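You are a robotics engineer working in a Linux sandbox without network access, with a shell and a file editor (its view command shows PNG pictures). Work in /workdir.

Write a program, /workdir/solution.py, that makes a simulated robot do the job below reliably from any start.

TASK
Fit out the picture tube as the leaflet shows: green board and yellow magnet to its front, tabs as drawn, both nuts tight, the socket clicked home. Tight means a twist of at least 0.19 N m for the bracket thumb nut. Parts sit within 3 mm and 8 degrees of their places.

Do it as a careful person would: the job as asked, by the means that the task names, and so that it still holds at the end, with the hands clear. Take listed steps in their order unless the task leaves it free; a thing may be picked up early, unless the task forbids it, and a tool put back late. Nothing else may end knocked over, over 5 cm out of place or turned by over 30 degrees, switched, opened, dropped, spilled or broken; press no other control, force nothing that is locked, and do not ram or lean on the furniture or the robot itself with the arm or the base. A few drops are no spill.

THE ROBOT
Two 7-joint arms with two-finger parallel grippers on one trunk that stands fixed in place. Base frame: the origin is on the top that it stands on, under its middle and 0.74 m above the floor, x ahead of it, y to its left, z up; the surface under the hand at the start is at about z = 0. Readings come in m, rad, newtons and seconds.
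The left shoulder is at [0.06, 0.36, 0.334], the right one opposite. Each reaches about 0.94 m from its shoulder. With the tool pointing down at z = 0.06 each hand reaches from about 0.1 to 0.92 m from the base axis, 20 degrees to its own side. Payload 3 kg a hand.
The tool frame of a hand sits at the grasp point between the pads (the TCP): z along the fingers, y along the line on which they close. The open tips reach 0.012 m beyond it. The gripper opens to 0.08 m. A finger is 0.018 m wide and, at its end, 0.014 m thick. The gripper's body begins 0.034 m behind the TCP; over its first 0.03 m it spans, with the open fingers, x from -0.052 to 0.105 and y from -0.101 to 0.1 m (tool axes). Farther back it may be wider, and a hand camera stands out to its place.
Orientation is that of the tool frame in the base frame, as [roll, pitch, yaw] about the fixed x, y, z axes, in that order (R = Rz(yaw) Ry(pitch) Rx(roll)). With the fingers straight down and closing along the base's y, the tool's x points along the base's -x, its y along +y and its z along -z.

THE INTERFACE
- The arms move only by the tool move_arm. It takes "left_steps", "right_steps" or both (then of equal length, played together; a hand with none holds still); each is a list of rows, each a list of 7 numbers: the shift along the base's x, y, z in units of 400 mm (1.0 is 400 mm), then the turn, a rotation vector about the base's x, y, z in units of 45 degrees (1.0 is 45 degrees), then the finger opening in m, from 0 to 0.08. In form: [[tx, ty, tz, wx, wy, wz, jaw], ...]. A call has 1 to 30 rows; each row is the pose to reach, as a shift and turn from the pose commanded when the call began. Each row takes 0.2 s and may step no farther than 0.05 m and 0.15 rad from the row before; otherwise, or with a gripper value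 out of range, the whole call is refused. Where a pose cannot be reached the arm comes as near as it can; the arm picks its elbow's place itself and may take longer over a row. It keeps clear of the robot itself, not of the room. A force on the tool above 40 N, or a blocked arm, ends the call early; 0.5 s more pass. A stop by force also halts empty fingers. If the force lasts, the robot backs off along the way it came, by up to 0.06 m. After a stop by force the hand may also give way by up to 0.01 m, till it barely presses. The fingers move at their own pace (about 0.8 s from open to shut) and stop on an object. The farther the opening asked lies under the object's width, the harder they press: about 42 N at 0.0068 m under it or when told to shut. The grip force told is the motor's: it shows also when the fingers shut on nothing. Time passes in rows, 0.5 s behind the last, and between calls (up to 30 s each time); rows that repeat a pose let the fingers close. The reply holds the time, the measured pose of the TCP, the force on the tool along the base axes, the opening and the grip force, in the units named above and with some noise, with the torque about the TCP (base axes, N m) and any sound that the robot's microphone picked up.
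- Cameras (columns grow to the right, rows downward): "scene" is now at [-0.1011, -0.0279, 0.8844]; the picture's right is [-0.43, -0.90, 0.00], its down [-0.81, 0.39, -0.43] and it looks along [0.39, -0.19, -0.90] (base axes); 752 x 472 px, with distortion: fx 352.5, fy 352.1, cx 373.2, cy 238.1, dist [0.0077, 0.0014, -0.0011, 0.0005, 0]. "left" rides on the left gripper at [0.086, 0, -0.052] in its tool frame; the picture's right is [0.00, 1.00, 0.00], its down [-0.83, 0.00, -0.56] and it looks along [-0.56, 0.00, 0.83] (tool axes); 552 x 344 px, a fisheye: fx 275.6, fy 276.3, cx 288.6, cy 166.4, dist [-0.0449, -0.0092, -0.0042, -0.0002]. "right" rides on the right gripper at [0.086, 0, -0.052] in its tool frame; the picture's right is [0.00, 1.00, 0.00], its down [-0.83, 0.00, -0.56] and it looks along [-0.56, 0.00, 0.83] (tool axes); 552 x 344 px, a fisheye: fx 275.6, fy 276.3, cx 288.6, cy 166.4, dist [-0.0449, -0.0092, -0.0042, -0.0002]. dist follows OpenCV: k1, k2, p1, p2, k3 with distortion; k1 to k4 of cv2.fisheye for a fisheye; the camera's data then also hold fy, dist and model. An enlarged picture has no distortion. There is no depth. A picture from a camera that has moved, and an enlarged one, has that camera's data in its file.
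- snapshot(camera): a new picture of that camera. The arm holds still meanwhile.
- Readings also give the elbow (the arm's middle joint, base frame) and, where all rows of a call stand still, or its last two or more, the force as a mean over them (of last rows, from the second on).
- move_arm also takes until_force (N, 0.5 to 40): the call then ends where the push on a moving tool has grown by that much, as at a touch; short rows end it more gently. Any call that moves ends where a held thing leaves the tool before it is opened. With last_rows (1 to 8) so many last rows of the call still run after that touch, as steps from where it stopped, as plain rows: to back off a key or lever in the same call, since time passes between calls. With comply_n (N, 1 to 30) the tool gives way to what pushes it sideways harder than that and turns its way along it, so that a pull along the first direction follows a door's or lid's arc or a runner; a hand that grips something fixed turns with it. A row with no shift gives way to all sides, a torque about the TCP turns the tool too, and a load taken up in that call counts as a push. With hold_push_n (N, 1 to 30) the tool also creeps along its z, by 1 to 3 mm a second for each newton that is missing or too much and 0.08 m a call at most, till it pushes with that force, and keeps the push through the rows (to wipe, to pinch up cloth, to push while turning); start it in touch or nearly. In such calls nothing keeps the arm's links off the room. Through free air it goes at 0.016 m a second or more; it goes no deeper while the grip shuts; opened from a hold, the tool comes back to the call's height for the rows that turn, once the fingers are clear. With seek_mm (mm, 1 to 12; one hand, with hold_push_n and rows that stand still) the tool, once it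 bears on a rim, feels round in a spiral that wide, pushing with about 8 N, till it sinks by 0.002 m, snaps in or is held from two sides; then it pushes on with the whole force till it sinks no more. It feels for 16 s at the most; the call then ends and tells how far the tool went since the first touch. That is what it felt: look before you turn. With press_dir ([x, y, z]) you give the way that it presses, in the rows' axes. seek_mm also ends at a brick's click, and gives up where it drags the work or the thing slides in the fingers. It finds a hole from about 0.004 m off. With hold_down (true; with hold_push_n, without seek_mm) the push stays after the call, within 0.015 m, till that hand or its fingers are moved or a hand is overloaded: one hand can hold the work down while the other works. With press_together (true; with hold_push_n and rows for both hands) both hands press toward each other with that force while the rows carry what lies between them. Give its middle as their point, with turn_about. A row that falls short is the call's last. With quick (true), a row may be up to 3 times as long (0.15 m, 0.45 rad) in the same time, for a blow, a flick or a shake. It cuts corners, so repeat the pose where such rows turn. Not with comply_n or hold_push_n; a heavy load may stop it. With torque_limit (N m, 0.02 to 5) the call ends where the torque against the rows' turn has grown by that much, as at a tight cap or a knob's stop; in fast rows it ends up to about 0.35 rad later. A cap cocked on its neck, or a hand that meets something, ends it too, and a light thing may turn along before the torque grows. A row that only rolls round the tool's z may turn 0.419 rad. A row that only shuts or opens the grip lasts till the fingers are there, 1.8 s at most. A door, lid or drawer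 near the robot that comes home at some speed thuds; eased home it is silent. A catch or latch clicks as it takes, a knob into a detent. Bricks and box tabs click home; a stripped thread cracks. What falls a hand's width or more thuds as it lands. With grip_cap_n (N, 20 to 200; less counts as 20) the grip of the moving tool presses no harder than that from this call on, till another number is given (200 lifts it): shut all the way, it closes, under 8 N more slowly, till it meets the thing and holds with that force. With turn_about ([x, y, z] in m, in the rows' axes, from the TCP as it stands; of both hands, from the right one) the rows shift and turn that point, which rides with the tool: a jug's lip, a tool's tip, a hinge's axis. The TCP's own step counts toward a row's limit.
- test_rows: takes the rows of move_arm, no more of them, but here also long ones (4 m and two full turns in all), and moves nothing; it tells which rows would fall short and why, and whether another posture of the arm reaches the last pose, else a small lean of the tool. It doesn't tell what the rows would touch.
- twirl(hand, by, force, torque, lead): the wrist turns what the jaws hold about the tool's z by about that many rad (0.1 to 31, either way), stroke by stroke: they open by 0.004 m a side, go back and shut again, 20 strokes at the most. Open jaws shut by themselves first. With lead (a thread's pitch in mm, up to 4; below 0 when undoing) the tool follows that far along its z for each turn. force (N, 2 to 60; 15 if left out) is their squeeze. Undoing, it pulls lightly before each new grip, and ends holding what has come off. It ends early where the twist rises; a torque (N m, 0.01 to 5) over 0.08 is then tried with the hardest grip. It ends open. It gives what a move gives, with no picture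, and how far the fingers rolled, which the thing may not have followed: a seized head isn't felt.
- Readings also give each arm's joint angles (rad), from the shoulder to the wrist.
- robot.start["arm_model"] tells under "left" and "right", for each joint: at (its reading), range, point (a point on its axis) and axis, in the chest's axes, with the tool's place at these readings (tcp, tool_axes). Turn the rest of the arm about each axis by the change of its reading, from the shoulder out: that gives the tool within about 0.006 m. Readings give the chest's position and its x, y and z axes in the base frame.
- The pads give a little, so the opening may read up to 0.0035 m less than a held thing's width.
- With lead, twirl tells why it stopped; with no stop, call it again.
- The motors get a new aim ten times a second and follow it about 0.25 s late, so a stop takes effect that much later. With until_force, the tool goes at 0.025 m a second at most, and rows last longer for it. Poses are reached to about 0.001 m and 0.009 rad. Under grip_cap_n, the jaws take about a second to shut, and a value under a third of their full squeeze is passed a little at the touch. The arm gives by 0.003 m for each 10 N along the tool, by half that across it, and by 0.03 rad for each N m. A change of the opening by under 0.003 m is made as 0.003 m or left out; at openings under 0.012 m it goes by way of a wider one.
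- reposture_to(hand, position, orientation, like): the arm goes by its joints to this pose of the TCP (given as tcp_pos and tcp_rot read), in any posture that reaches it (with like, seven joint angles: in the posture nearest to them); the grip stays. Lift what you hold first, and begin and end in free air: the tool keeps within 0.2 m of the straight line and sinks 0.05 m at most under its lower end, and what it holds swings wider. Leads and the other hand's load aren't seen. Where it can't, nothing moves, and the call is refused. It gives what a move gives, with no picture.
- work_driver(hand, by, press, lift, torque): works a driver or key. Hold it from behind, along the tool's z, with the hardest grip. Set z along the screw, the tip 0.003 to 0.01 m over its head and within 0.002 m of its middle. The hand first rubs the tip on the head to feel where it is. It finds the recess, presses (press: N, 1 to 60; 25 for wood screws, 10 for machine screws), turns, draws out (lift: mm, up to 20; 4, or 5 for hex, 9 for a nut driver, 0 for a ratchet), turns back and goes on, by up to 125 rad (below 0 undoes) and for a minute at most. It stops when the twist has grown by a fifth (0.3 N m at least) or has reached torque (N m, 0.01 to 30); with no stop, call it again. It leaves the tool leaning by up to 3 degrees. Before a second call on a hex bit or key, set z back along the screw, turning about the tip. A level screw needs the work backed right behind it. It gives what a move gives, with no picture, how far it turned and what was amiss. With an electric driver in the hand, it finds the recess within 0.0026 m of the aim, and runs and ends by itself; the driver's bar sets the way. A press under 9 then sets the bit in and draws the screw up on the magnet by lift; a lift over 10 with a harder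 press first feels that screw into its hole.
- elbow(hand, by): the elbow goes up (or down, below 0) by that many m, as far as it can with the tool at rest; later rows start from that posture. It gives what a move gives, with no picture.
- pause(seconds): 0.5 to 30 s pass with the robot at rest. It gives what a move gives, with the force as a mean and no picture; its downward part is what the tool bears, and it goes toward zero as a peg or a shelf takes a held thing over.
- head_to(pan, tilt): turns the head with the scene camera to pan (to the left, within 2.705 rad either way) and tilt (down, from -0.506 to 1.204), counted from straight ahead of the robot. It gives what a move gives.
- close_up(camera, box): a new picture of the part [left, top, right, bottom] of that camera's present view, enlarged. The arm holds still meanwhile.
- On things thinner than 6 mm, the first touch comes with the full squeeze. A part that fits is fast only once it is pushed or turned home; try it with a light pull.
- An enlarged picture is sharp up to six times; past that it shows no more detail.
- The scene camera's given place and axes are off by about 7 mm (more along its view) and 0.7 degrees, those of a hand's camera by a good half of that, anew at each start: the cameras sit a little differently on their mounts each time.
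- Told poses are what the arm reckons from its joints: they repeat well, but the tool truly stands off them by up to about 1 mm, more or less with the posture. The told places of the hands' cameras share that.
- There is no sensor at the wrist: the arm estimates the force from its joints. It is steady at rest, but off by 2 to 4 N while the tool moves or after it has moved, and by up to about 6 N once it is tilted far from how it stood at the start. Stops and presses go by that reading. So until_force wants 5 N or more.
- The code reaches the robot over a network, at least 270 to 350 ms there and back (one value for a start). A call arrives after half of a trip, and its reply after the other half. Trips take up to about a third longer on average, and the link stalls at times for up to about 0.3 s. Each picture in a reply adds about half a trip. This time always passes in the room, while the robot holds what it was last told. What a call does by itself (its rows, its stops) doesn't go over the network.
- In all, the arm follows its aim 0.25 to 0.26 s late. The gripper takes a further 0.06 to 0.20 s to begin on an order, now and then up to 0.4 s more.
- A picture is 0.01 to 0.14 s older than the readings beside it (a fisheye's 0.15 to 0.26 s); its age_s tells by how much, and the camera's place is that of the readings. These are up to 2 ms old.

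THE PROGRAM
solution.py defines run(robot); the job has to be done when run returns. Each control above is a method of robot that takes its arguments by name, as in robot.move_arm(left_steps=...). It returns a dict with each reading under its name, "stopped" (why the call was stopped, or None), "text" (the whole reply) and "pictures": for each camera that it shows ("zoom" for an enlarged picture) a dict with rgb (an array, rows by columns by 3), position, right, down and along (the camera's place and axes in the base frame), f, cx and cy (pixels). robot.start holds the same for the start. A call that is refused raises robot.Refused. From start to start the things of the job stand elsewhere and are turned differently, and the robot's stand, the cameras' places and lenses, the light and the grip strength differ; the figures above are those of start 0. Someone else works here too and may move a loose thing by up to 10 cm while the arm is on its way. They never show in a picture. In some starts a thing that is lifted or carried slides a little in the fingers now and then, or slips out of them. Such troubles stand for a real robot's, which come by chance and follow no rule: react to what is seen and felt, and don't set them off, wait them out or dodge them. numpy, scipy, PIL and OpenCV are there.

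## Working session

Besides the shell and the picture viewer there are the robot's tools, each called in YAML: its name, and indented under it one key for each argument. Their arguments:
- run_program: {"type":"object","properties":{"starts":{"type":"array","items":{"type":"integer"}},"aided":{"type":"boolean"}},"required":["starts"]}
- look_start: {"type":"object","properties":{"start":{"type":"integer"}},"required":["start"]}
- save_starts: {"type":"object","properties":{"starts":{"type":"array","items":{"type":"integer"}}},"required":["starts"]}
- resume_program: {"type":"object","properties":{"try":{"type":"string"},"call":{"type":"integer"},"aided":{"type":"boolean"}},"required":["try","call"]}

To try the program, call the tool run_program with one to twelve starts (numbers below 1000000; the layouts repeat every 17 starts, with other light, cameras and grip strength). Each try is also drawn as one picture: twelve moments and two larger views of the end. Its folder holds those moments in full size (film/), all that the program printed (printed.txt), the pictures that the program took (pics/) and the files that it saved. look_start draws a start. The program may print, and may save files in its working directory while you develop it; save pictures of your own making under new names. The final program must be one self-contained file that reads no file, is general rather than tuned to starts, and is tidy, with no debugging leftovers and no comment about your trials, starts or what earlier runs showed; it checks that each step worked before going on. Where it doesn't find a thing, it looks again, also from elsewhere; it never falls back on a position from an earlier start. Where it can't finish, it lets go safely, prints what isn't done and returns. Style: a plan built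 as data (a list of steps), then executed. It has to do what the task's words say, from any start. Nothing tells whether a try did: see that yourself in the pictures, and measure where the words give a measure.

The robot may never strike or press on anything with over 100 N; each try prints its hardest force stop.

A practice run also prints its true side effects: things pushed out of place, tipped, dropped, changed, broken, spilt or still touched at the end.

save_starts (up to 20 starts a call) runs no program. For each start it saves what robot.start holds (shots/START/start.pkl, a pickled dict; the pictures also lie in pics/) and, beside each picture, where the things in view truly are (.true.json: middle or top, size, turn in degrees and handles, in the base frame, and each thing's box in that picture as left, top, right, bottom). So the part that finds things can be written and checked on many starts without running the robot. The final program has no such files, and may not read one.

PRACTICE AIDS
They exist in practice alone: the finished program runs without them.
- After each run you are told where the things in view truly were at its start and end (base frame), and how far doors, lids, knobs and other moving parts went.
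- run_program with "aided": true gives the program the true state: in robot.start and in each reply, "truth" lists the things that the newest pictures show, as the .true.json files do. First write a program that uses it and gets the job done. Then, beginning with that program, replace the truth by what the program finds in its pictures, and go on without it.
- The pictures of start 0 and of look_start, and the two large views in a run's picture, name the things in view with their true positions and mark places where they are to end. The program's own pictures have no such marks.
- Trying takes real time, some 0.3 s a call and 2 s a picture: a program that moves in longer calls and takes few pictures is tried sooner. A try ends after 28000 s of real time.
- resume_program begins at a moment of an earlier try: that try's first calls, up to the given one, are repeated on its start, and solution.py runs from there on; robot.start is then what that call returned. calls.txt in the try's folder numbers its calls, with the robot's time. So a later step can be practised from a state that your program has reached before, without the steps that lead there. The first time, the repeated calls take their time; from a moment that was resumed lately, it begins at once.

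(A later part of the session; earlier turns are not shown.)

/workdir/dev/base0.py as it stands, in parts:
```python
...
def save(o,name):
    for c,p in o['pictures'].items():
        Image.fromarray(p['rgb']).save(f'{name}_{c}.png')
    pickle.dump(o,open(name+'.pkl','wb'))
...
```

run_program:
  starts: [3024,3025,3026,3027,3028,3029,3030,3031,3032,3033,3034,3035]

```text
start 3024: the program ran to its end; ended at 1089 s after 489 calls; force stops 0; side effects: none; picture: runs/083_start3024/film.png
truly, at the start (base frame, m): rubber cushion ring middle [0.294, -0.23, 0.004], turned 54.0 degrees; deflection yoke middle [0.266, -0.306, 0.016], turned -91.0 degrees; yoke bracket middle [0.224, -0.584, 0.017], turned 7.0 degrees; red centring ring middle [0.306, -0.137, 0.004], turned -54.0 degrees; blue centring ring middle [0.366, -0.227, 0.004], turned 73.0 degrees; focus magnet middle [0.166, -0.137, 0.007], turned -115.0 degrees; ion trap middle [0.353, -0.296, 0.005], turned 81.0 degrees; bracket thumb nut middle [0.336, -0.581, 0.007], turned -172.0 degrees; bracket thumb nut middle [0.174, -0.661, 0.007], turned -92.0 degrees; neck socket middle [0.391, -0.546, 0.009], turned -86.0 degrees; picture tube leaflet middle [0.568, -0.399, 0.133], turned -103.0 degrees; turret leaflet middle [0.564, 0.18, 0.133], turned -90.0 degrees; picture tube middle [0.257, -0.45, 0.086], turned -90.0 degrees; bracket rest middle [0.224, -0.584, 0.007], turned -83.0 degrees; detent star middle [0.32, -0.04, 0.006], turned -90.0 degrees; retaining plate middle [0.31, 0.045, 0.007], turned -90.0 degrees
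truly, at the end (base frame, m): rubber cushion ring middle [0.256, -0.45, 0.072], turned 9.0 degrees; deflection yoke middle [0.256, -0.45, 0.092], turned -90.0 degrees; yoke bracket middle [0.257, -0.45, 0.111], turned 89.0 degrees; red centring ring middle [0.252, -0.445, 0.117], turned -138.0 degrees; blue centring ring middle [0.252, -0.455, 0.125], turned -42.0 degrees; focus magnet middle [0.257, -0.45, 0.136], turned 176.0 degrees; ion trap middle [0.251, -0.45, 0.148], turned -90.0 degrees; bracket thumb nut middle [0.256, -0.516, 0.12], turned -143.0 degrees; bracket thumb nut middle [0.257, -0.384, 0.12], turned -179.0 degrees; neck socket middle [0.257, -0.45, 0.173], turned -90.0 degrees; picture tube middle [0.257, -0.45, 0.086], turned -90.0 degrees; green channel strip middle [0.324, 0.34, 0.039], turned -90.0 degrees; bracket rest middle [0.224, -0.584, 0.007], turned -83.0 degrees; brown channel strip middle [0.324, 0.3, 0.039], turned -90.0 degrees; white channel strip middle [0.274, 0.34, 0.039], turned -90.0 degrees; red channel strip middle [0.274, 0.3, 0.039], turned -90.0 degrees
fit the neck socket: the neck socket isn't in the hand
The picture tube is fitted out.

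start 3025: the program ran to its end; ended at 930 s after 458 calls; force stops 0; side effects: none; picture: runs/083_start3025/film.png
truly, at the start (base frame, m): rubber cushion ring middle [0.211, -0.224, 0.004], turned 96.0 degrees; deflection yoke middle [0.341, -0.207, 0.016], turned -11.0 degrees; yoke bracket middle [0.238, -0.493, 0.017], turned 1.0 degrees; red centring ring middle [0.087, -0.011, 0.004], turned -76.0 degrees; blue centring ring middle [0.137, -0.194, 0.004], turned 114.0 degrees; focus magnet middle [0.249, -0.037, 0.007], turned -99.0 degrees; ion trap middle [0.33, -0.124, 0.005], turned -153.0 degrees; bracket thumb nut middle [0.22, -0.573, 0.007], turned -60.0 degrees; bracket thumb nut middle [0.378, -0.442, 0.007], turned -87.0 degrees; neck socket middle [0.375, -0.579, 0.009], turned -58.0 degrees; picture tube leaflet middle [0.585, -0.355, 0.133], turned -92.0 degrees; tall glass tube middle [0.229, -0.648, 0.053], turned -90.0 degrees; bracket rest middle [0.238, -0.493, 0.007], turned -89.0 degrees; picture tube middle [0.257, -0.35, 0.086], turned -90.0 degrees; black metal tube middle [0.229, -0.698, 0.036], turned -90.0 degrees; yellow coil can middle [0.177, -0.648, 0.037], turned -90.0 degrees
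truly, at the end (base frame, m): deflection yoke middle [0.255, -0.351, 0.092], turned -90.0 degrees; yoke bracket middle [0.256, -0.351, 0.111], turned 90.0 degrees; red centring ring middle [0.252, -0.346, 0.117], turned -138.0 degrees; blue centring ring middle [0.252, -0.356, 0.125], turned -43.0 degrees; focus magnet middle [0.256, -0.351, 0.136], turned -112.0 degrees; ion trap middle [0.251, -0.351, 0.148], turned -90.0 degrees; bracket thumb nut middle [0.257, -0.417, 0.12], turned 176.0 degrees; bracket thumb nut middle [0.257, -0.285, 0.12], turned -60.0 degrees; neck socket middle [0.257, -0.351, 0.173], turned -180.0 degrees; picture tube middle [0.257, -0.351, 0.086], turned -90.0 degrees; brown channel strip middle [0.324, 0.4, 0.039], turned -90.0 degrees; turret leaflet middle [0.564, 0.28, 0.133], turned -90.0 degrees; green channel strip middle [0.324, 0.44, 0.039], turned -90.0 degrees; bracket rest middle [0.238, -0.493, 0.007], turned -89.0 degrees; red channel strip middle [0.274, 0.4, 0.039], turned -90.0 degrees; white channel strip middle [0.274, 0.44, 0.039], turned -90.0 degrees
The picture tube is fitted out.

start 3026: the program ran to its end; ended at 1021 s after 469 calls; force stops 0; side effects: none; picture: runs/083_start3026/film.png
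truly, at the start (base frame, m): rubber cushion ring middle [0.406, -0.335, 0.004], turned 113.0 degrees; deflection yoke middle [0.171, -0.202, 0.016], turned -148.0 degrees; yoke bracket middle [0.315, -0.539, 0.017], turned 4.0 degrees; red centring ring middle [0.4, -0.429, 0.004], turned -141.0 degrees; blue centring ring middle [0.391, -0.087, 0.004], turned -178.0 degrees; focus magnet middle [0.29, -0.191, 0.007], turned -97.0 degrees; ion trap middle [0.351, -0.161, 0.005], turned -19.0 degrees; bracket thumb nut middle [0.157, -0.523, 0.007], turned -157.0 degrees; bracket thumb nut middle [0.291, -0.635, 0.007], turned -96.0 degrees; neck socket middle [0.364, -0.63, 0.009], turned -165.0 degrees; picture tube leaflet middle [0.595, -0.362, 0.133], turned -99.0 degrees; bracket rest middle [0.315, -0.539, 0.007], turned -86.0 degrees; turret leaflet middle [0.564, 0.23, 0.133], turned -90.0 degrees; picture tube middle [0.257, -0.4, 0.086], turned -90.0 degrees; tall glass tube middle [0.229, -0.698, 0.053], turned -90.0 degrees; detent star middle [0.32, 0.01, 0.006], turned -90.0 degrees
truly, at the end (base frame, m): rubber cushion ring middle [0.256, -0.4, 0.072], turned -12.0 degrees; deflection yoke middle [0.256, -0.4, 0.092], turned -91.0 degrees; yoke bracket middle [0.257, -0.401, 0.111], turned -91.0 degrees; red centring ring middle [0.252, -0.395, 0.117], turned -139.0 degrees; blue centring ring middle [0.252, -0.406, 0.125], turned -43.0 degrees; focus magnet middle [0.257, -0.4, 0.136], turned 177.0 degrees; ion trap middle [0.251, -0.4, 0.148], turned -90.0 degrees; bracket thumb nut middle [0.258, -0.334, 0.12], turned -78.0 degrees; bracket thumb nut middle [0.255, -0.466, 0.12], turned 139.0 degrees; neck socket middle [0.257, -0.4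, 0.173], turned 134.0 degrees; picture tube middle [0.257, -0.4, 0.086], turned -91.0 degrees; green channel strip middle [0.324, 0.39, 0.039], turned -90.0 degrees; brown channel strip middle [0.324, 0.35, 0.039], turned -90.0 degrees; bracket rest middle [0.315, -0.539, 0.007], turned -86.0 degrees; white channel strip middle [0.274, 0.39, 0.039], turned -90.0 degrees; red channel strip middle [0.274, 0.35, 0.039], turned -90.0 degrees
The picture tube is fitted out.

start 3027: the program ran to its end; ended at 1076 s after 491 calls; force stops 0; side effects: none; picture: runs/083_start3027/film.png
truly, at the start (base frame, m): rubber cushion ring middle [0.097, -0.021, 0.004], turned -6.0 degrees; deflection yoke middle [0.066, -0.154, 0.016], turned -62.0 degrees; yoke bracket middle [0.271, -0.389, 0.017], turned -8.0 degrees; red centring ring middle [0.344, -0.07, 0.004], turned 168.0 degrees; blue centring ring middle [0.155, -0.15, 0.004], turned -177.0 degrees; focus magnet middle [0.214, -0.097, 0.007], turned -96.0 degrees; ion trap middle [0.288, 0.028, 0.005], turned -23.0 degrees; bracket thumb nut middle [0.179, -0.461, 0.007], turned -74.0 degrees; bracket thumb nut middle [0.286, -0.461, 0.007], turned -102.0 degrees; neck socket middle [0.378, -0.471, 0.009], turned -89.0 degrees; picture tube leaflet middle [0.55, -0.211, 0.133], turned -101.0 degrees; receiver chassis middle [0.11, -0.815, 0.054], turned -90.0 degrees; red metal tube middle [0.177, -0.598, 0.036], turned -90.0 degrees; black metal tube middle [0.229, -0.598, 0.036], turned -90.0 degrees; chassis leaflet middle [0.414, -0.815, 0.133], turned -90.0 degrees; miniature tube middle [0.125, -0.598, 0.035], turned -90.0 degrees
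truly, at the end (base frame, m): deflection yoke middle [0.256, -0.249, 0.092], turned -91.0 degrees; yoke bracket middle [0.257, -0.251, 0.111], turned 90.0 degrees; red centring ring middle [0.252, -0.245, 0.117], turned -139.0 degrees; blue centring ring middle [0.252, -0.255, 0.125], turned -43.0 degrees; focus magnet middle [0.258, -0.25, 0.136], turned -127.0 degrees; ion trap middle [0.252, -0.25, 0.148], turned -90.0 degrees; bracket thumb nut middle [0.258, -0.184, 0.12], turned -73.0 degrees; bracket thumb nut middle [0.257, -0.316, 0.12], turned -150.0 degrees; neck socket middle [0.257, -0.25, 0.173], turned 134.0 degrees; picture tube middle [0.257, -0.25, 0.086], turned -90.0 degrees; turret leaflet middle [0.564, 0.38, 0.133], turned -90.0 degrees; bracket rest middle [0.271, -0.389, 0.007], turned -98.0 degrees; brown channel strip middle [0.324, 0.5, 0.039], turned -90.0 degrees; turret drum middle [0.27, 0.38, 0.081], turned -90.0 degrees; picture tube leaflet middle [0.55, -0.211, 0.133], turned -101.0 degrees; red channel strip middle [0.274, 0.5, 0.039], turned -90.0 degrees
The picture tube is fitted out.

start 3028: the program ran to its end; ended at 1116 s after 523 calls; force stops 0; side effects: none; picture: runs/083_start3028/film.png
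truly, at the start (base frame, m): rubber cushion ring middle [0.378, -0.391, 0.004], turned -2.0 degrees; deflection yoke middle [0.328, -0.3, 0.016], turned -166.0 degrees; yoke bracket middle [0.229, -0.592, 0.017], turned 1.0 degrees; red centring ring middle [0.274, -0.22, 0.004], turned 91.0 degrees; blue centring ring middle [0.333, -0.135, 0.004], turned 161.0 degrees; focus magnet middle [0.178, -0.274, 0.007], turned -73.0 degrees; ion trap middle [0.354, -0.478, 0.005], turned 49.0 degrees; bracket thumb nut middle [0.136, -0.655, 0.007], turned -100.0 degrees; bracket thumb nut middle [0.367, -0.535, 0.007], turned -90.0 degrees; neck socket middle [0.398, -0.674, 0.009], turned -108.0 degrees; picture tube leaflet middle [0.559, -0.512, 0.133], turned -94.0 degrees; picture tube middle [0.257, -0.45, 0.086], turned -90.0 degrees; turret leaflet middle [0.564, 0.18, 0.133], turned -90.0 degrees; bracket rest middle [0.229, -0.592, 0.007], turned -89.0 degrees; tall glass tube middle [0.229, -0.748, 0.053], turned -90.0 degrees; detent star middle [0.32, -0.04, 0.006], turned -90.0 degrees
truly, at the end (base frame, m): rubber cushion ring middle [0.256, -0.448, 0.072], turned -128.0 degrees; deflection yoke middle [0.255, -0.449, 0.092], turned -89.0 degrees; yoke bracket middle [0.256, -0.448, 0.111], turned 90.0 degrees; red centring ring middle [0.251, -0.444, 0.117], turned -137.0 degrees; blue centring ring middle [0.251, -0.454, 0.125], turned -42.0 degrees; focus magnet middle [0.256, -0.449, 0.136], turned -121.0 degrees; ion trap middle [0.251, -0.449, 0.148], turned -90.0 degrees; bracket thumb nut middle [0.256, -0.515, 0.12], turned 148.0 degrees; bracket thumb nut middle [0.255, -0.383, 0.12], turned 132.0 degrees; neck socket middle [0.256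, -0.449, 0.173], turned 45.0 degrees; picture tube middle [0.256, -0.449, 0.086], turned -90.0 degrees; green channel strip middle [0.324, 0.34, 0.039], turned -90.0 degrees; brown channel strip middle [0.324, 0.3, 0.039], turned -90.0 degrees; bracket rest middle [0.229, -0.592, 0.007], turned -89.0 degrees; white channel strip middle [0.274, 0.34, 0.039], turned -90.0 degrees; red channel strip middle [0.274, 0.3, 0.039], turned -90.0 degrees
fit the red centring ring: stopped (right hand): the arm was blocked (arm near the robot's body); the commanded pose is now the measured one
fit the red centring ring: stopped (right hand): the arm was blocked (arm near the robot's body); the commanded pose is now the measured one
fit the red centring ring: stopped (right hand): the arm was blocked (arm near the robot's body); the commanded pose is now the measured one
fit the red centring ring: stopped (right hand): the arm was blocked (arm near the robot's body); the commanded pose is now the measured one
fit the red centring ring: stopped (right hand): the arm was blocked (arm near the robot's body); the commanded pose is now the measured one
The picture tube is fitted out.

start 3029: the program ran to its end; ended at 1161 s after 555 calls; force stops 0; side effects: none; picture: runs/083_start3029/film.png
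truly, at the start (base frame, m): rubber cushion ring middle [0.195, -0.255, 0.004], turned -76.0 degrees; deflection yoke middle [0.393, -0.436, 0.016], turned 155.0 degrees; yoke bracket middle [0.28, -0.535, 0.017], turned 0.0 degrees; red centring ring middle [0.059, -0.113, 0.004], turned -63.0 degrees; blue centring ring middle [0.426, -0.275, 0.004], turned -93.0 degrees; focus magnet middle [0.246, -0.079, 0.007], turned -59.0 degrees; ion trap middle [0.345, -0.148, 0.005], turned 108.0 degrees; bracket thumb nut middle [0.226, -0.591, 0.007], turned -68.0 degrees; bracket thumb nut middle [0.159, -0.621, 0.007], turned -60.0 degrees; neck socket middle [0.405, -0.545, 0.009], turned -57.0 degrees; tube shield middle [0.073, -0.748, 0.043], turned -90.0 degrees; miniature tube middle [0.125, -0.748, 0.035], turned -90.0 degrees; tube shield middle [0.125, -0.698, 0.043], turned -90.0 degrees; miniature tube middle [0.073, -0.698, 0.035], turned -90.0 degrees; fluted knob middle [0.021, -0.748, 0.025], turned -90.0 degrees; red metal tube middle [0.177, -0.748, 0.036], turned -90.0 degrees
truly, at the end (base frame, m): deflection yoke middle [0.257, -0.4, 0.092], turned -91.0 degrees; yoke bracket middle [0.257, -0.401, 0.111], turned -90.0 degrees; red centring ring middle [0.252, -0.395, 0.117], turned -137.0 degrees; blue centring ring middle [0.253, -0.405, 0.125], turned -42.0 degrees; focus magnet middle [0.257, -0.399, 0.136], turned -70.0 degrees; ion trap middle [0.252, -0.401, 0.148], turned -91.0 degrees; bracket thumb nut middle [0.257, -0.466, 0.12], turned 172.0 degrees; bracket thumb nut middle [0.258, -0.334, 0.12], turned -148.0 degrees; neck socket middle [0.257, -0.4, 0.173], turned 180.0 degrees; picture tube middle [0.257, -0.4, 0.086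], turned -90.0 degrees; green channel strip middle [0.324, 0.39, 0.039], turned -90.0 degrees; brown channel strip middle [0.324, 0.35, 0.039], turned -90.0 degrees; bracket rest middle [0.28, -0.535, 0.007], turned -90.0 degrees; white channel strip middle [0.274, 0.39, 0.039], turned -90.0 degrees; red channel strip middle [0.274, 0.35, 0.039], turned -90.0 degrees; turret leaflet middle [0.564, 0.23, 0.133], turned -90.0 degrees
fit the rubber cushion ring: the rubber cushion ring isn't in the hand
fit the right bracket thumb nut: stopped in row 1 (right hand): the arm was blocked (arm near the robot's body); the commanded pose is now the measured one
The picture tube is fitted out.

start 3030: the program ran to its end; ended at 1251 s after 583 calls; force stops 0; side effects: none; picture: runs/083_start3030/film.png
truly, at the start (base frame, m): rubber cushion ring middle [0.137, -0.216, 0.004], turned -107.0 degrees; deflection yoke middle [0.161, -0.094, 0.016], turned 77.0 degrees; yoke bracket middle [0.255, -0.381, 0.017], turned 7.0 degrees; red centring ring middle [0.397, -0.011, 0.004], turned -139.0 degrees; blue centring ring middle [0.441, -0.165, 0.004], turned 17.0 degrees; focus magnet middle [0.307, 0.013, 0.007], turned 51.0 degrees; ion trap middle [0.199, 0.017, 0.005], turned -37.0 degrees; bracket thumb nut middle [0.208, -0.455, 0.007], turned -112.0 degrees; bracket thumb nut middle [0.372, -0.366, 0.007], turned -53.0 degrees; neck socket middle [0.44, -0.341, 0.009], turned -64.0 degrees; picture tube leaflet middle [0.591, -0.136, 0.133], turned -88.0 degrees; tall glass tube middle [0.229, -0.548, 0.053], turned -90.0 degrees; black metal tube middle [0.229, -0.598, 0.036], turned -90.0 degrees; chassis leaflet middle [0.414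, -0.815, 0.133], turned -90.0 degrees; yellow coil can middle [0.177, -0.548, 0.037], turned -90.0 degrees; red metal tube middle [0.177, -0.598, 0.036], turned -90.0 degrees
truly, at the end (base frame, m): deflection yoke middle [0.256, -0.25, 0.092], turned -90.0 degrees; yoke bracket middle [0.256, -0.25, 0.111], turned 90.0 degrees; red centring ring middle [0.252, -0.244, 0.117], turned -139.0 degrees; blue centring ring middle [0.252, -0.254, 0.125], turned -44.0 degrees; focus magnet middle [0.257, -0.25, 0.136], turned -60.0 degrees; ion trap middle [0.252, -0.249, 0.148], turned -90.0 degrees; bracket thumb nut middle [0.257, -0.184, 0.12], turned -139.0 degrees; bracket thumb nut middle [0.256, -0.316, 0.12], turned -34.0 degrees; neck socket middle [0.257, -0.25, 0.173], turned 91.0 degrees; picture tube middle [0.257, -0.25, 0.086], turned -90.0 degrees; turret leaflet middle [0.564, 0.38, 0.133], turned -90.0 degrees; bracket rest middle [0.255, -0.381, 0.007], turned -83.0 degrees; brown channel strip middle [0.324, 0.5, 0.039], turned -90.0 degrees; turret drum middle [0.27, 0.38, 0.081], turned -90.0 degrees; red channel strip middle [0.274, 0.5, 0.039], turned -90.0 degrees; green channel strip middle [0.324, 0.54, 0.039], turned -90.0 degrees
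fit the deflection yoke: stopped (right hand): the held thing left the tool; the commanded pose is now the measured one
fit the right bracket thumb nut: the bracket thumb nut isn't in the hand
fit the red centring ring: the red centring ring lies otherwise than it seemed
The picture tube is fitted out.

start 3031: the program ran to its end; ended at 1755 s after 790 calls; force stops 0; side effects: none; picture: runs/083_start3031/film.png
truly, at the start (base frame, m): rubber cushion ring middle [0.083, 0.009, 0.004], turned -99.0 degrees; deflection yoke middle [0.13, -0.474, 0.016], turned -32.0 degrees; yoke bracket middle [0.358, -0.482, 0.017], turned 9.0 degrees; red centring ring middle [0.339, -0.142, 0.004], turned -62.0 degrees; blue centring ring middle [0.388, -0.378, 0.004], turned 103.0 degrees; focus magnet middle [0.237, -0.066, 0.007], turned -99.0 degrees; ion trap middle [0.284, -0.232, 0.005], turned -119.0 degrees; bracket thumb nut middle [0.204, -0.482, 0.007], turned -112.0 degrees; bracket thumb nut middle [0.246, -0.548, 0.007], turned -89.0 degrees; neck socket middle [0.404, -0.564, 0.009], turned -65.0 degrees; bracket rest middle [0.358, -0.482, 0.007], turned -81.0 degrees; picture tube middle [0.257, -0.35, 0.086], turned -90.0 degrees; tall glass tube middle [0.229, -0.648, 0.053], turned -90.0 degrees; picture tube leaflet middle [0.587, -0.298, 0.133], turned -81.0 degrees; yellow coil can middle [0.177, -0.648, 0.037], turned -90.0 degrees; black metal tube middle [0.229, -0.698, 0.036], turned -90.0 degrees
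truly, at the end (base frame, m): deflection yoke middle [0.257, -0.351, 0.092], turned -89.0 degrees; yoke bracket middle [0.258, -0.35, 0.111], turned 91.0 degrees; red centring ring middle [0.253, -0.345, 0.117], turned -137.0 degrees; blue centring ring middle [0.253, -0.356, 0.125], turned -42.0 degrees; focus magnet middle [0.257, -0.35, 0.136], turned -171.0 degrees; ion trap middle [0.252, -0.35, 0.148], turned -89.0 degrees; bracket thumb nut middle [0.258, -0.416, 0.12], turned -103.0 degrees; bracket thumb nut middle [0.257, -0.284, 0.12], turned 26.0 degrees; neck socket middle [0.258, -0.35, 0.173], turned -135.0 degrees; picture tube middle [0.258, -0.35, 0.086], turned -90.0 degrees; brown channel strip middle [0.324, 0.4, 0.039], turned -90.0 degrees; turret leaflet middle [0.564, 0.28, 0.133], turned -90.0 degrees; green channel strip middle [0.324, 0.44, 0.039], turned -90.0 degrees; red channel strip middle [0.274, 0.4, 0.039], turned -90.0 degrees; bracket rest middle [0.358, -0.482, 0.007], turned -81.0 degrees; white channel strip middle [0.274, 0.44, 0.039], turned -90.0 degrees
fit the deflection yoke: the deflection yoke isn't in the hand
fit the right bracket thumb nut: stopped (right hand): the held thing left the tool; the commanded pose is now the measured one
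fit the right bracket thumb nut: the bracket thumb nut isn't where it was
fit the right bracket thumb nut: the bracket thumb nut isn't in the hand
The picture tube is fitted out.

start 3032: the program ran to its end; ended at 1165 s after 541 calls; force stops 0; side effects: none; picture: runs/083_start3032/film.png
truly, at the start (base frame, m): rubber cushion ring middle [0.382, -0.399, 0.004], turned -21.0 degrees; deflection yoke middle [0.118, -0.239, 0.016], turned 33.0 degrees; yoke bracket middle [0.306, -0.526, 0.017], turned -2.0 degrees; red centring ring middle [0.083, -0.477, 0.004], turned -103.0 degrees; blue centring ring middle [0.338, -0.216, 0.004], turned 5.0 degrees; focus magnet middle [0.24, -0.237, 0.007], turned -15.0 degrees; ion trap middle [0.415, -0.271, 0.005], turned -50.0 degrees; bracket thumb nut middle [0.186, -0.525, 0.007], turned -98.0 degrees; bracket thumb nut middle [0.169, -0.584, 0.007], turned 66.0 degrees; neck socket middle [0.332, -0.622, 0.009], turned -147.0 degrees; tube shield middle [0.073, -0.748, 0.043], turned -90.0 degrees; tube shield middle [0.125, -0.698, 0.043], turned -90.0 degrees; miniature tube middle [0.125, -0.748, 0.035], turned -90.0 degrees; turret leaflet middle [0.564, 0.23, 0.133], turned -90.0 degrees; miniature tube middle [0.073, -0.698, 0.035], turned -90.0 degrees; fluted knob middle [0.021, -0.748, 0.025], turned -90.0 degrees
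truly, at the end (base frame, m): rubber cushion ring middle [0.257, -0.399, 0.072], turned 169.0 degrees; deflection yoke middle [0.257, -0.4, 0.092], turned -90.0 degrees; yoke bracket middle [0.257, -0.4, 0.111], turned 90.0 degrees; red centring ring middle [0.252, -0.395, 0.117], turned -138.0 degrees; blue centring ring middle [0.253, -0.405, 0.125], turned -42.0 degrees; focus magnet middle [0.257, -0.4, 0.136], turned -66.0 degrees; ion trap middle [0.251, -0.4, 0.148], turned -90.0 degrees; bracket thumb nut middle [0.257, -0.466, 0.12], turned -34.0 degrees; bracket thumb nut middle [0.257, -0.334, 0.12], turned 25.0 degrees; neck socket middle [0.257, -0.4, 0.173], turned 135.0 degrees; picture tube middle [0.257, -0.4, 0.086], turned -90.0 degrees; green channel strip middle [0.324, 0.39, 0.039], turned -90.0 degrees; brown channel strip middle [0.324, 0.35, 0.039], turned -90.0 degrees; bracket rest middle [0.306, -0.526, 0.007], turned -92.0 degrees; white channel strip middle [0.274, 0.39, 0.039], turned -90.0 degrees; red channel strip middle [0.274, 0.35, 0.039], turned -90.0 degrees
The picture tube is fitted out.

start 3033: the program ran to its end; ended at 1131 s after 511 calls; force stops 0; side effects: none; picture: runs/083_start3033/film.png
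truly, at the start (base frame, m): rubber cushion ring middle [0.169, -0.179, 0.004], turned 70.0 degrees; deflection yoke middle [0.381, -0.324, 0.016], turned 122.0 degrees; yoke bracket middle [0.28, -0.485, 0.017], turned 3.0 degrees; red centring ring middle [0.284, -0.072, 0.004], turned 180.0 degrees; blue centring ring middle [0.352, -0.031, 0.004], turned 162.0 degrees; focus magnet middle [0.225, -0.087, 0.007], turned -78.0 degrees; ion trap middle [0.382, -0.16, 0.005], turned 165.0 degrees; bracket thumb nut middle [0.088, -0.496, 0.007], turned -66.0 degrees; bracket thumb nut middle [0.196, -0.553, 0.007], turned 15.0 degrees; neck socket middle [0.362, -0.547, 0.009], turned -91.0 degrees; picture tube middle [0.257, -0.35, 0.086], turned -90.0 degrees; bracket rest middle [0.28, -0.485, 0.007], turned -87.0 degrees; picture tube leaflet middle [0.558, -0.397, 0.133], turned -82.0 degrees; tall glass tube middle [0.229, -0.648, 0.053], turned -90.0 degrees; yellow coil can middle [0.177, -0.648, 0.037], turned -90.0 degrees; black metal tube middle [0.229, -0.698, 0.036], turned -90.0 degrees
truly, at the end (base frame, m): deflection yoke middle [0.256, -0.35, 0.092], turned -91.0 degrees; yoke bracket middle [0.257, -0.35, 0.111], turned 88.0 degrees; red centring ring middle [0.253, -0.344, 0.117], turned -140.0 degrees; blue centring ring middle [0.253, -0.355, 0.125], turned -44.0 degrees; focus magnet middle [0.258, -0.35, 0.136], turned -130.0 degrees; ion trap middle [0.252, -0.349, 0.148], turned -90.0 degrees; bracket thumb nut middle [0.259, -0.284, 0.12], turned -33.0 degrees; bracket thumb nut middle [0.256, -0.416, 0.12], turned -105.0 degrees; neck socket middle [0.257, -0.35, 0.173], turned 179.0 degrees; picture tube middle [0.257, -0.35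, 0.086], turned -92.0 degrees; brown channel strip middle [0.324, 0.4, 0.039], turned -90.0 degrees; turret leaflet middle [0.564, 0.28, 0.133], turned -90.0 degrees; green channel strip middle [0.324, 0.44, 0.039], turned -90.0 degrees; bracket rest middle [0.28, -0.485, 0.007], turned -87.0 degrees; red channel strip middle [0.274, 0.4, 0.039], turned -90.0 degrees; white channel strip middle [0.274, 0.44, 0.039], turned -90.0 degrees
fit the red centring ring: the red centring ring isn't where it was
The picture tube is fitted out.

start 3034: the program ran to its end; ended at 1242 s after 582 calls; force stops 1, the hardest at 40 N; side effects: none; picture: runs/083_start3034/film.png
truly, at the start (base frame, m): rubber cushion ring middle [0.338, -0.161, 0.004], turned -13.0 degrees; deflection yoke middle [0.072, -0.215, 0.016], turned -34.0 degrees; yoke bracket middle [0.312, -0.474, 0.017], turned -1.0 degrees; red centring ring middle [0.228, -0.206, 0.004], turned -96.0 degrees; blue centring ring middle [0.421, -0.283, 0.004], turned 166.0 degrees; focus magnet middle [0.098, -0.059, 0.007], turned -147.0 degrees; ion trap middle [0.253, -0.066, 0.005], turned -100.0 degrees; bracket thumb nut middle [0.153, -0.421, 0.007], turned 22.0 degrees; bracket thumb nut middle [0.19, -0.543, 0.007], turned -175.0 degrees; neck socket middle [0.427, -0.525, 0.009], turned -84.0 degrees; tall glass tube middle [0.229, -0.648, 0.053], turned -90.0 degrees; bracket rest middle [0.312, -0.474, 0.007], turned -91.0 degrees; picture tube leaflet middle [0.584, -0.304, 0.133], turned -96.0 degrees; black metal tube middle [0.229, -0.698, 0.036], turned -90.0 degrees; yellow coil can middle [0.177, -0.648, 0.037], turned -90.0 degrees; picture tube middle [0.257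, -0.35, 0.086], turned -90.0 degrees
truly, at the end (base frame, m): rubber cushion ring middle [0.258, -0.351, 0.072], turned -79.0 degrees; deflection yoke middle [0.256, -0.351, 0.092], turned -90.0 degrees; yoke bracket middle [0.257, -0.35, 0.111], turned 90.0 degrees; red centring ring middle [0.253, -0.345, 0.117], turned -140.0 degrees; blue centring ring middle [0.253, -0.356, 0.125], turned -42.0 degrees; focus magnet middle [0.257, -0.35, 0.136], turned 143.0 degrees; ion trap middle [0.252, -0.35, 0.148], turned -90.0 degrees; bracket thumb nut middle [0.257, -0.284, 0.12], turned -59.0 degrees; bracket thumb nut middle [0.257, -0.416, 0.12], turned 91.0 degrees; neck socket middle [0.257, -0.35, 0.173], turned 45.0 degrees; picture tube middle [0.257, -0.35, 0.086], turned -90.0 degrees; brown channel strip middle [0.324, 0.4, 0.039], turned -90.0 degrees; turret leaflet middle [0.564, 0.28, 0.133], turned -90.0 degrees; bracket rest middle [0.312, -0.474, 0.007], turned -91.0 degrees; green channel strip middle [0.324, 0.44, 0.039], turned -90.0 degrees; red channel strip middle [0.274, 0.4, 0.039], turned -90.0 degrees
fit the red centring ring: the red centring ring lies otherwise than it seemed
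fit the focus magnet: stopped (right hand): the held thing left the tool; the commanded pose is now the measured one
The picture tube is fitted out.

start 3035: the program ran to its end; ended at 1019 s after 480 calls; force stops 0; side effects: none; picture: runs/083_start3035/film.png
truly, at the start (base frame, m): rubber cushion ring middle [0.117, -0.044, 0.004], turned 128.0 degrees; deflection yoke middle [0.272, -0.212, 0.016], turned 73.0 degrees; yoke bracket middle [0.35, -0.484, 0.017], turned 13.0 degrees; red centring ring middle [0.375, -0.24, 0.004], turned 98.0 degrees; blue centring ring middle [0.183, -0.198, 0.004], turned 128.0 degrees; focus magnet middle [0.261, -0.136, 0.007], turned -96.0 degrees; ion trap middle [0.355, -0.161, 0.005], turned 87.0 degrees; bracket thumb nut middle [0.205, -0.553, 0.007], turned -107.0 degrees; bracket thumb nut middle [0.257, -0.571, 0.007], turned -87.0 degrees; neck socket middle [0.235, -0.5, 0.009], turned 95.0 degrees; bracket rest middle [0.35, -0.484, 0.007], turned -77.0 degrees; tall glass tube middle [0.229, -0.648, 0.053], turned -90.0 degrees; picture tube leaflet middle [0.588, -0.283, 0.133], turned -88.0 degrees; black metal tube middle [0.229, -0.698, 0.036], turned -90.0 degrees; yellow coil can middle [0.177, -0.648, 0.037], turned -90.0 degrees; picture tube middle [0.257, -0.35, 0.086], turned -90.0 degrees
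truly, at the end (base frame, m): deflection yoke middle [0.256, -0.35, 0.092], turned -90.0 degrees; yoke bracket middle [0.257, -0.35, 0.111], turned 91.0 degrees; red centring ring middle [0.252, -0.345, 0.117], turned -137.0 degrees; blue centring ring middle [0.252, -0.356, 0.125], turned -41.0 degrees; focus magnet middle [0.257, -0.35, 0.136], turned -168.0 degrees; ion trap middle [0.252, -0.351, 0.148], turned -89.0 degrees; bracket thumb nut middle [0.256, -0.284, 0.12], turned -178.0 degrees; bracket thumb nut middle [0.258, -0.416, 0.12], turned -156.0 degrees; neck socket middle [0.257, -0.35, 0.173], turned 136.0 degrees; picture tube middle [0.257, -0.35, 0.086], turned -90.0 degrees; brown channel strip middle [0.324, 0.4, 0.039], turned -90.0 degrees; turret leaflet middle [0.564, 0.28, 0.133], turned -90.0 degrees; green channel strip middle [0.324, 0.44, 0.039], turned -90.0 degrees; red channel strip middle [0.274, 0.4, 0.039], turned -90.0 degrees; bracket rest middle [0.35, -0.484, 0.007], turned -77.0 degrees; white channel strip middle [0.274, 0.44, 0.039], turned -90.0 degrees
The picture tube is fitted out.
```

```bash
cd /workdir; python3 - <<'EOF'
from PIL import Image, ImageDraw
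import glob
W=Image.new('RGB',(1280,960))
for i,s in enumerate(range(3024,3036)):
    fs=sorted(glob.glob(f'runs/083_start{s}/pics/*zoom*.png'))
    im=Image.open(fs[-1]).convert('RGB').resize((320,320))
    ImageDraw.Draw(im).text((4,4),f'{s}',fill='yellow')
    W.paste(im,(320*(i%4),320*(i//4)))
W.save('pics/a.png')
EOF
grep -n -v "move_arm$\|reposture_to$\|close_up$\|snapshot$\|test_rows$" runs/083_start3028/calls.txt | head -20; echo ---; grep -n -v "move_arm$\|reposture_to$\|close_up$\|snapshot$\|test_rows$" runs/083_start3034/calls.txt | head; echo; awk '{printf "%s:%s:%s ", $1,$2,substr($4,1,4)}' runs/083_start3028/calls.txt | tr ' ' '\n' | sed -n 330,440p | tr '\n' ' '
```

```text
---

330:737.7:move 331:738.0:clos 332:740.3:move 333:742.3:move 334:744.8:move 335:753.5:move 336:753.8:clos 337:756.1:move 338:758.1:move 339:760.2:move 340:768.8:move 341:769.2:clos 342:771.4:move 343:773.2:move 344:775.8:move 345:777.4:move 346:778.7:move 347:780.5:move 348:783.2:move 349:784.8:move 350:786.3:move 351:787.9:move 352:792.6:move 353:794.2:move 354:796.3:move 355:798.0:move 356:802.6:move 357:804.4:move 358:806.5:move 359:808.1:move 360:812.8:move 361:814.4:move 362:815.8:move 363:817.3:move 364:818.9:move 365:821.2:move 366:823.6:repo 367:827.3:repo 368:831.1:repo 369:832.7:move 370:834.8:move 371:838.7:repo 372:842.4:repo 373:844.1:move 374:846.1:move 375:849.6:repo 376:852.9:repo 377:854.7:move 378:856.9:move 379:860.1:repo 380:863.1:repo 381:864.2:move 382:866.2:move 383:869.4:repo 384:872.5:repo 385:873.5:move 386:875.6:move 387:879.0:repo 388:879.4:clos 389:882.3:move 390:884.6:move 391:886.2:move 392:887.5:move 393:890.0:repo 394:892.4:repo 395:894.9:repo 396:895.2:clos 397:895.9:clos 398:896.4:clos 399:897.9:move 400:899.8:move 401:903.8:move 402:905.3:move 403:906.8:move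 404:907.1:clos 405:909.2:move 406:911.8:repo 407:913.8:repo 408:916.0:repo 409:919.3:repo 410:919.7:clos 411:922.5:move 412:924.7:move 413:926.7:move 414:927.9:move 415:931.0:repo 416:934.4:repo 417:936.7:repo 418:939.1:repo 419:939.5:clos 420:940.1:clos 421:940.7:clos 422:942.2:move 423:944.0:move 424:948.1:move 425:949.7:move 426:951.2:move 427:951.5:clos 428:953.3:test 429:953.7:test 430:954.1:test 431:954.5:test 432:954.9:test 433:956.4:move 434:958.3:repo 435:961.1:repo 436:961.4:clos 437:963.9:move 438:966.5:move 439:968.5:move 440:969.7:move 
```

View /workdir/pics/a.png

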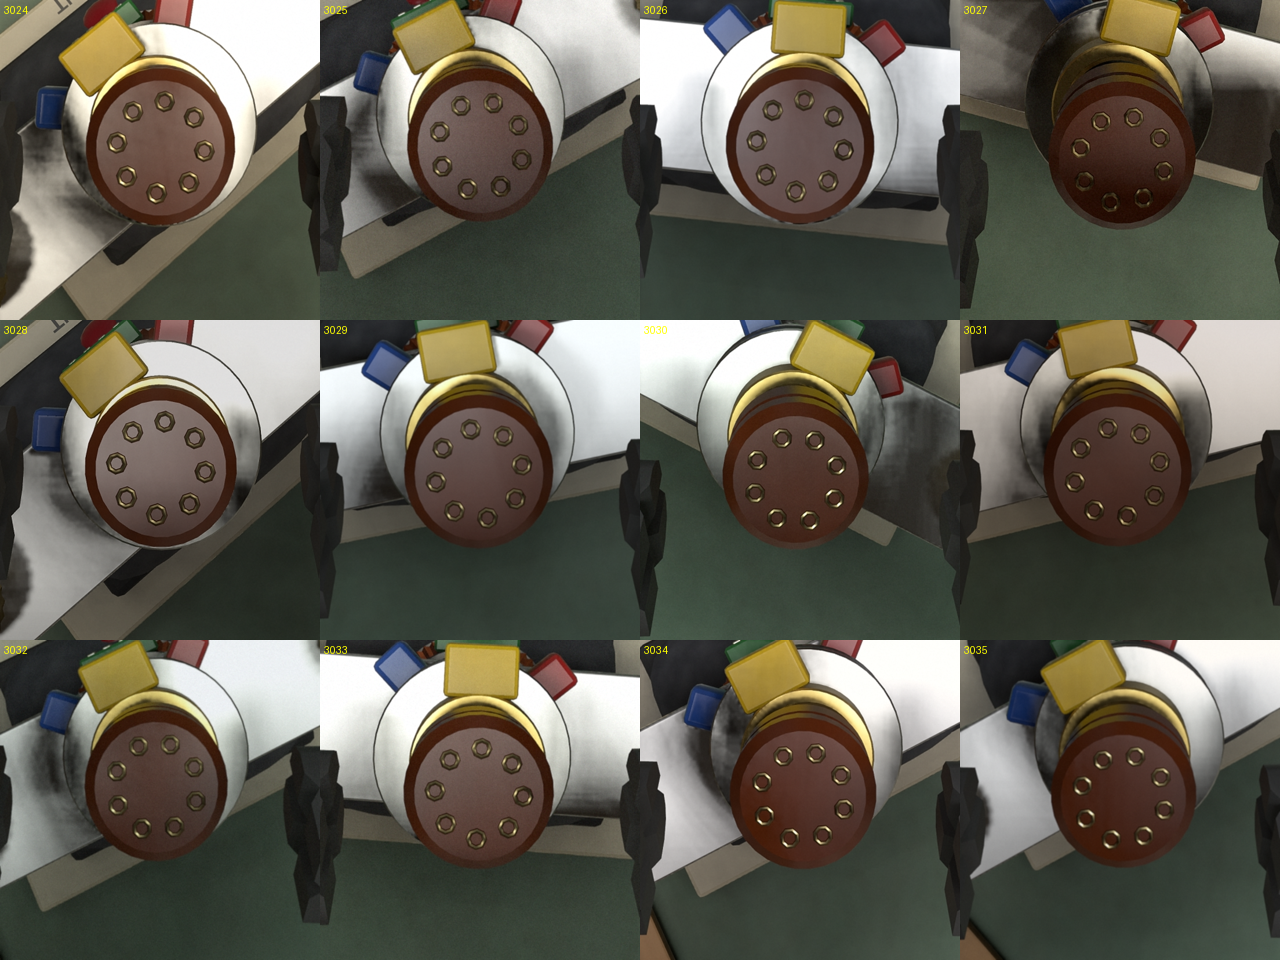

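View /workdir/runs/083_start3028/film.png

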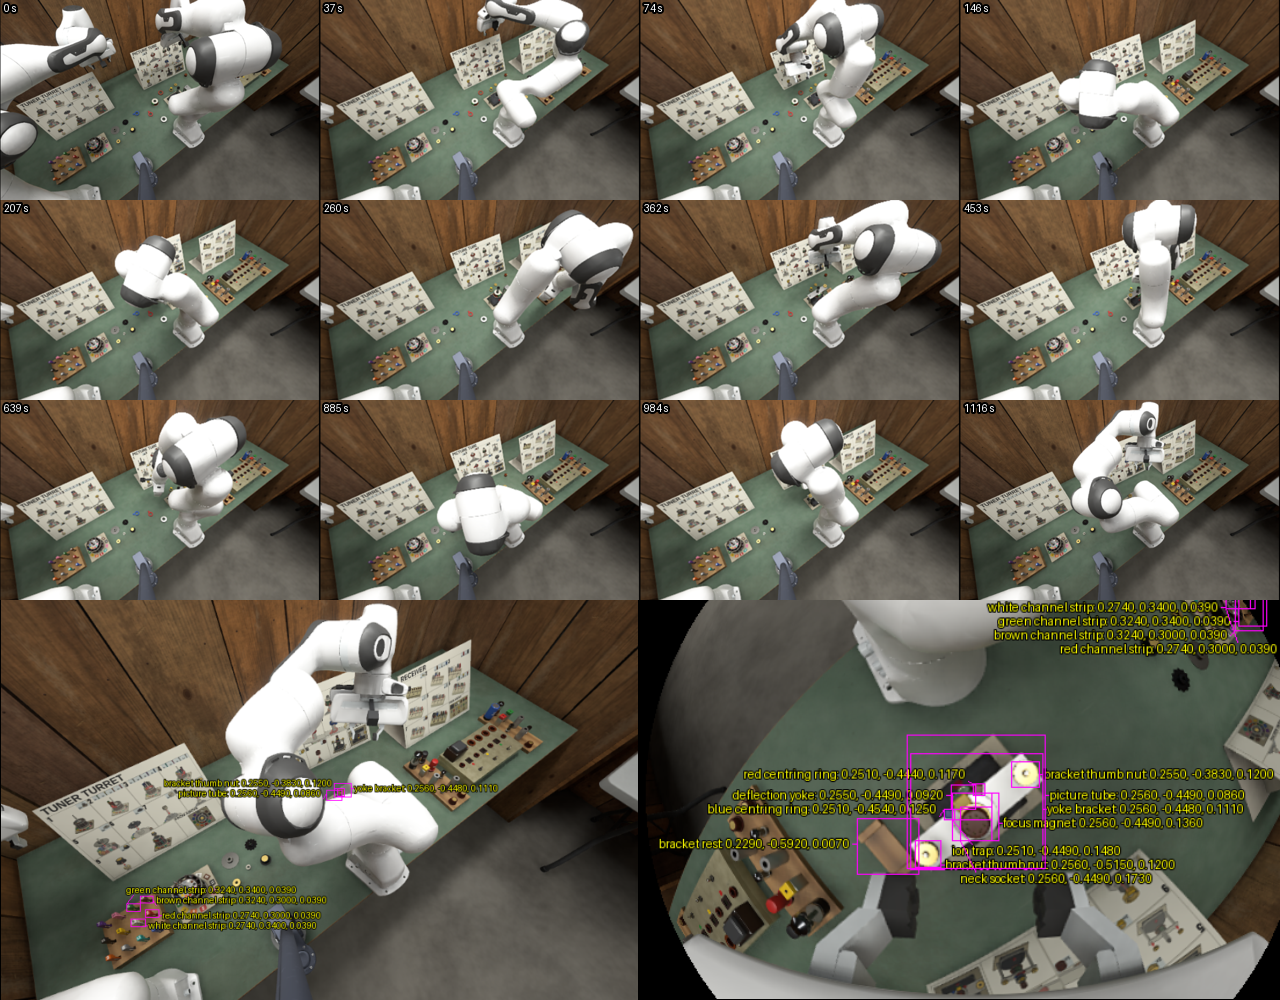

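```bash
cd /workdir; cmp solution.py runs/083_start3035/solution.py && cmp solution.py runs/082_start3012/solution.py && echo "same file as tried"
echo "lost from fingers:"; grep -c "isn't in the hand\|left the tool" runs/08[23]_start*/printed.txt | grep -v ":0"
echo "blocked:"; grep -c "blocked" runs/08[23]_start*/printed.txt | grep -v ":0"
echo "finished:"; grep -l "is fitted out" runs/08[23]_start*/printed.txt | wc -l
echo "earlier unaided failures:"; for f in $(grep -L "is fitted out" runs/075_start*/printed.txt runs/080_start*/printed.txt); do echo "== $f"; cut -c1-130 $f | uniq | head -5; done
```

```text
same file as tried
lost from fingers:
runs/082_start3013/printed.txt:2
runs/082_start3016/printed.txt:1
runs/082_start3018/printed.txt:1
runs/082_start3022/printed.txt:1
runs/083_start3024/printed.txt:1
runs/083_start3029/printed.txt:1
runs/083_start3030/printed.txt:2
runs/083_start3031/printed.txt:3
runs/083_start3034/printed.txt:1
blocked:
runs/083_start3028/printed.txt:5
runs/083_start3029/printed.txt:1
finished:
24
earlier unaided failures:
== runs/075_start2004/printed.txt
fit the yoke bracket: stopped (right hand): the arm was blocked; the commanded pose is now the measured one
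fit the yoke bracket: the yoke bracket isn't where it was
fit the yoke bracket: the yoke bracket isn't in the hand
fit the yoke bracket: the yoke bracket doesn't sit in the hand as it should
fit the yoke bracket: stopped (right hand): the force on the tool passed its limit at 41 N (the readings are from after the stop);
== runs/075_start2008/printed.txt
calibrate the hand's camera: the tube's pins weren't seen
fit the rubber cushion ring: the rubber cushion ring isn't in the hand
fit the rubber cushion ring: the rubber cushion ring wasn't seen
Not done: fit the rubber cushion ring; fit the deflection yoke; fit the yoke bracket; fit the left bracket thumb nut; fit the righ
== runs/080_start3004/printed.txt
fit the deflection yoke: stopped (right hand): the held thing left the tool; the commanded pose is now the measured one
fit the left bracket thumb nut: the bracket thumb nut isn't in the hand
fit the right bracket thumb nut: the arm can't take the bracket thumb nut
Not done: fit the right bracket thumb nut; tighten the left bracket thumb nut; tighten the right bracket thumb nut; fit the red ce
== runs/080_start3007/printed.txt
fit the deflection yoke: the deflection yoke isn't where it was
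fit the left bracket thumb nut: the bracket thumb nut isn't in the hand
fit the focus magnet: stopped (right hand): the held thing left the tool; the commanded pose is now the measured one
fit the ion trap: stopped (right hand): the held thing left the tool; the commanded pose is now the measured one
fit the ion trap: the ion trap wasn't seen
```

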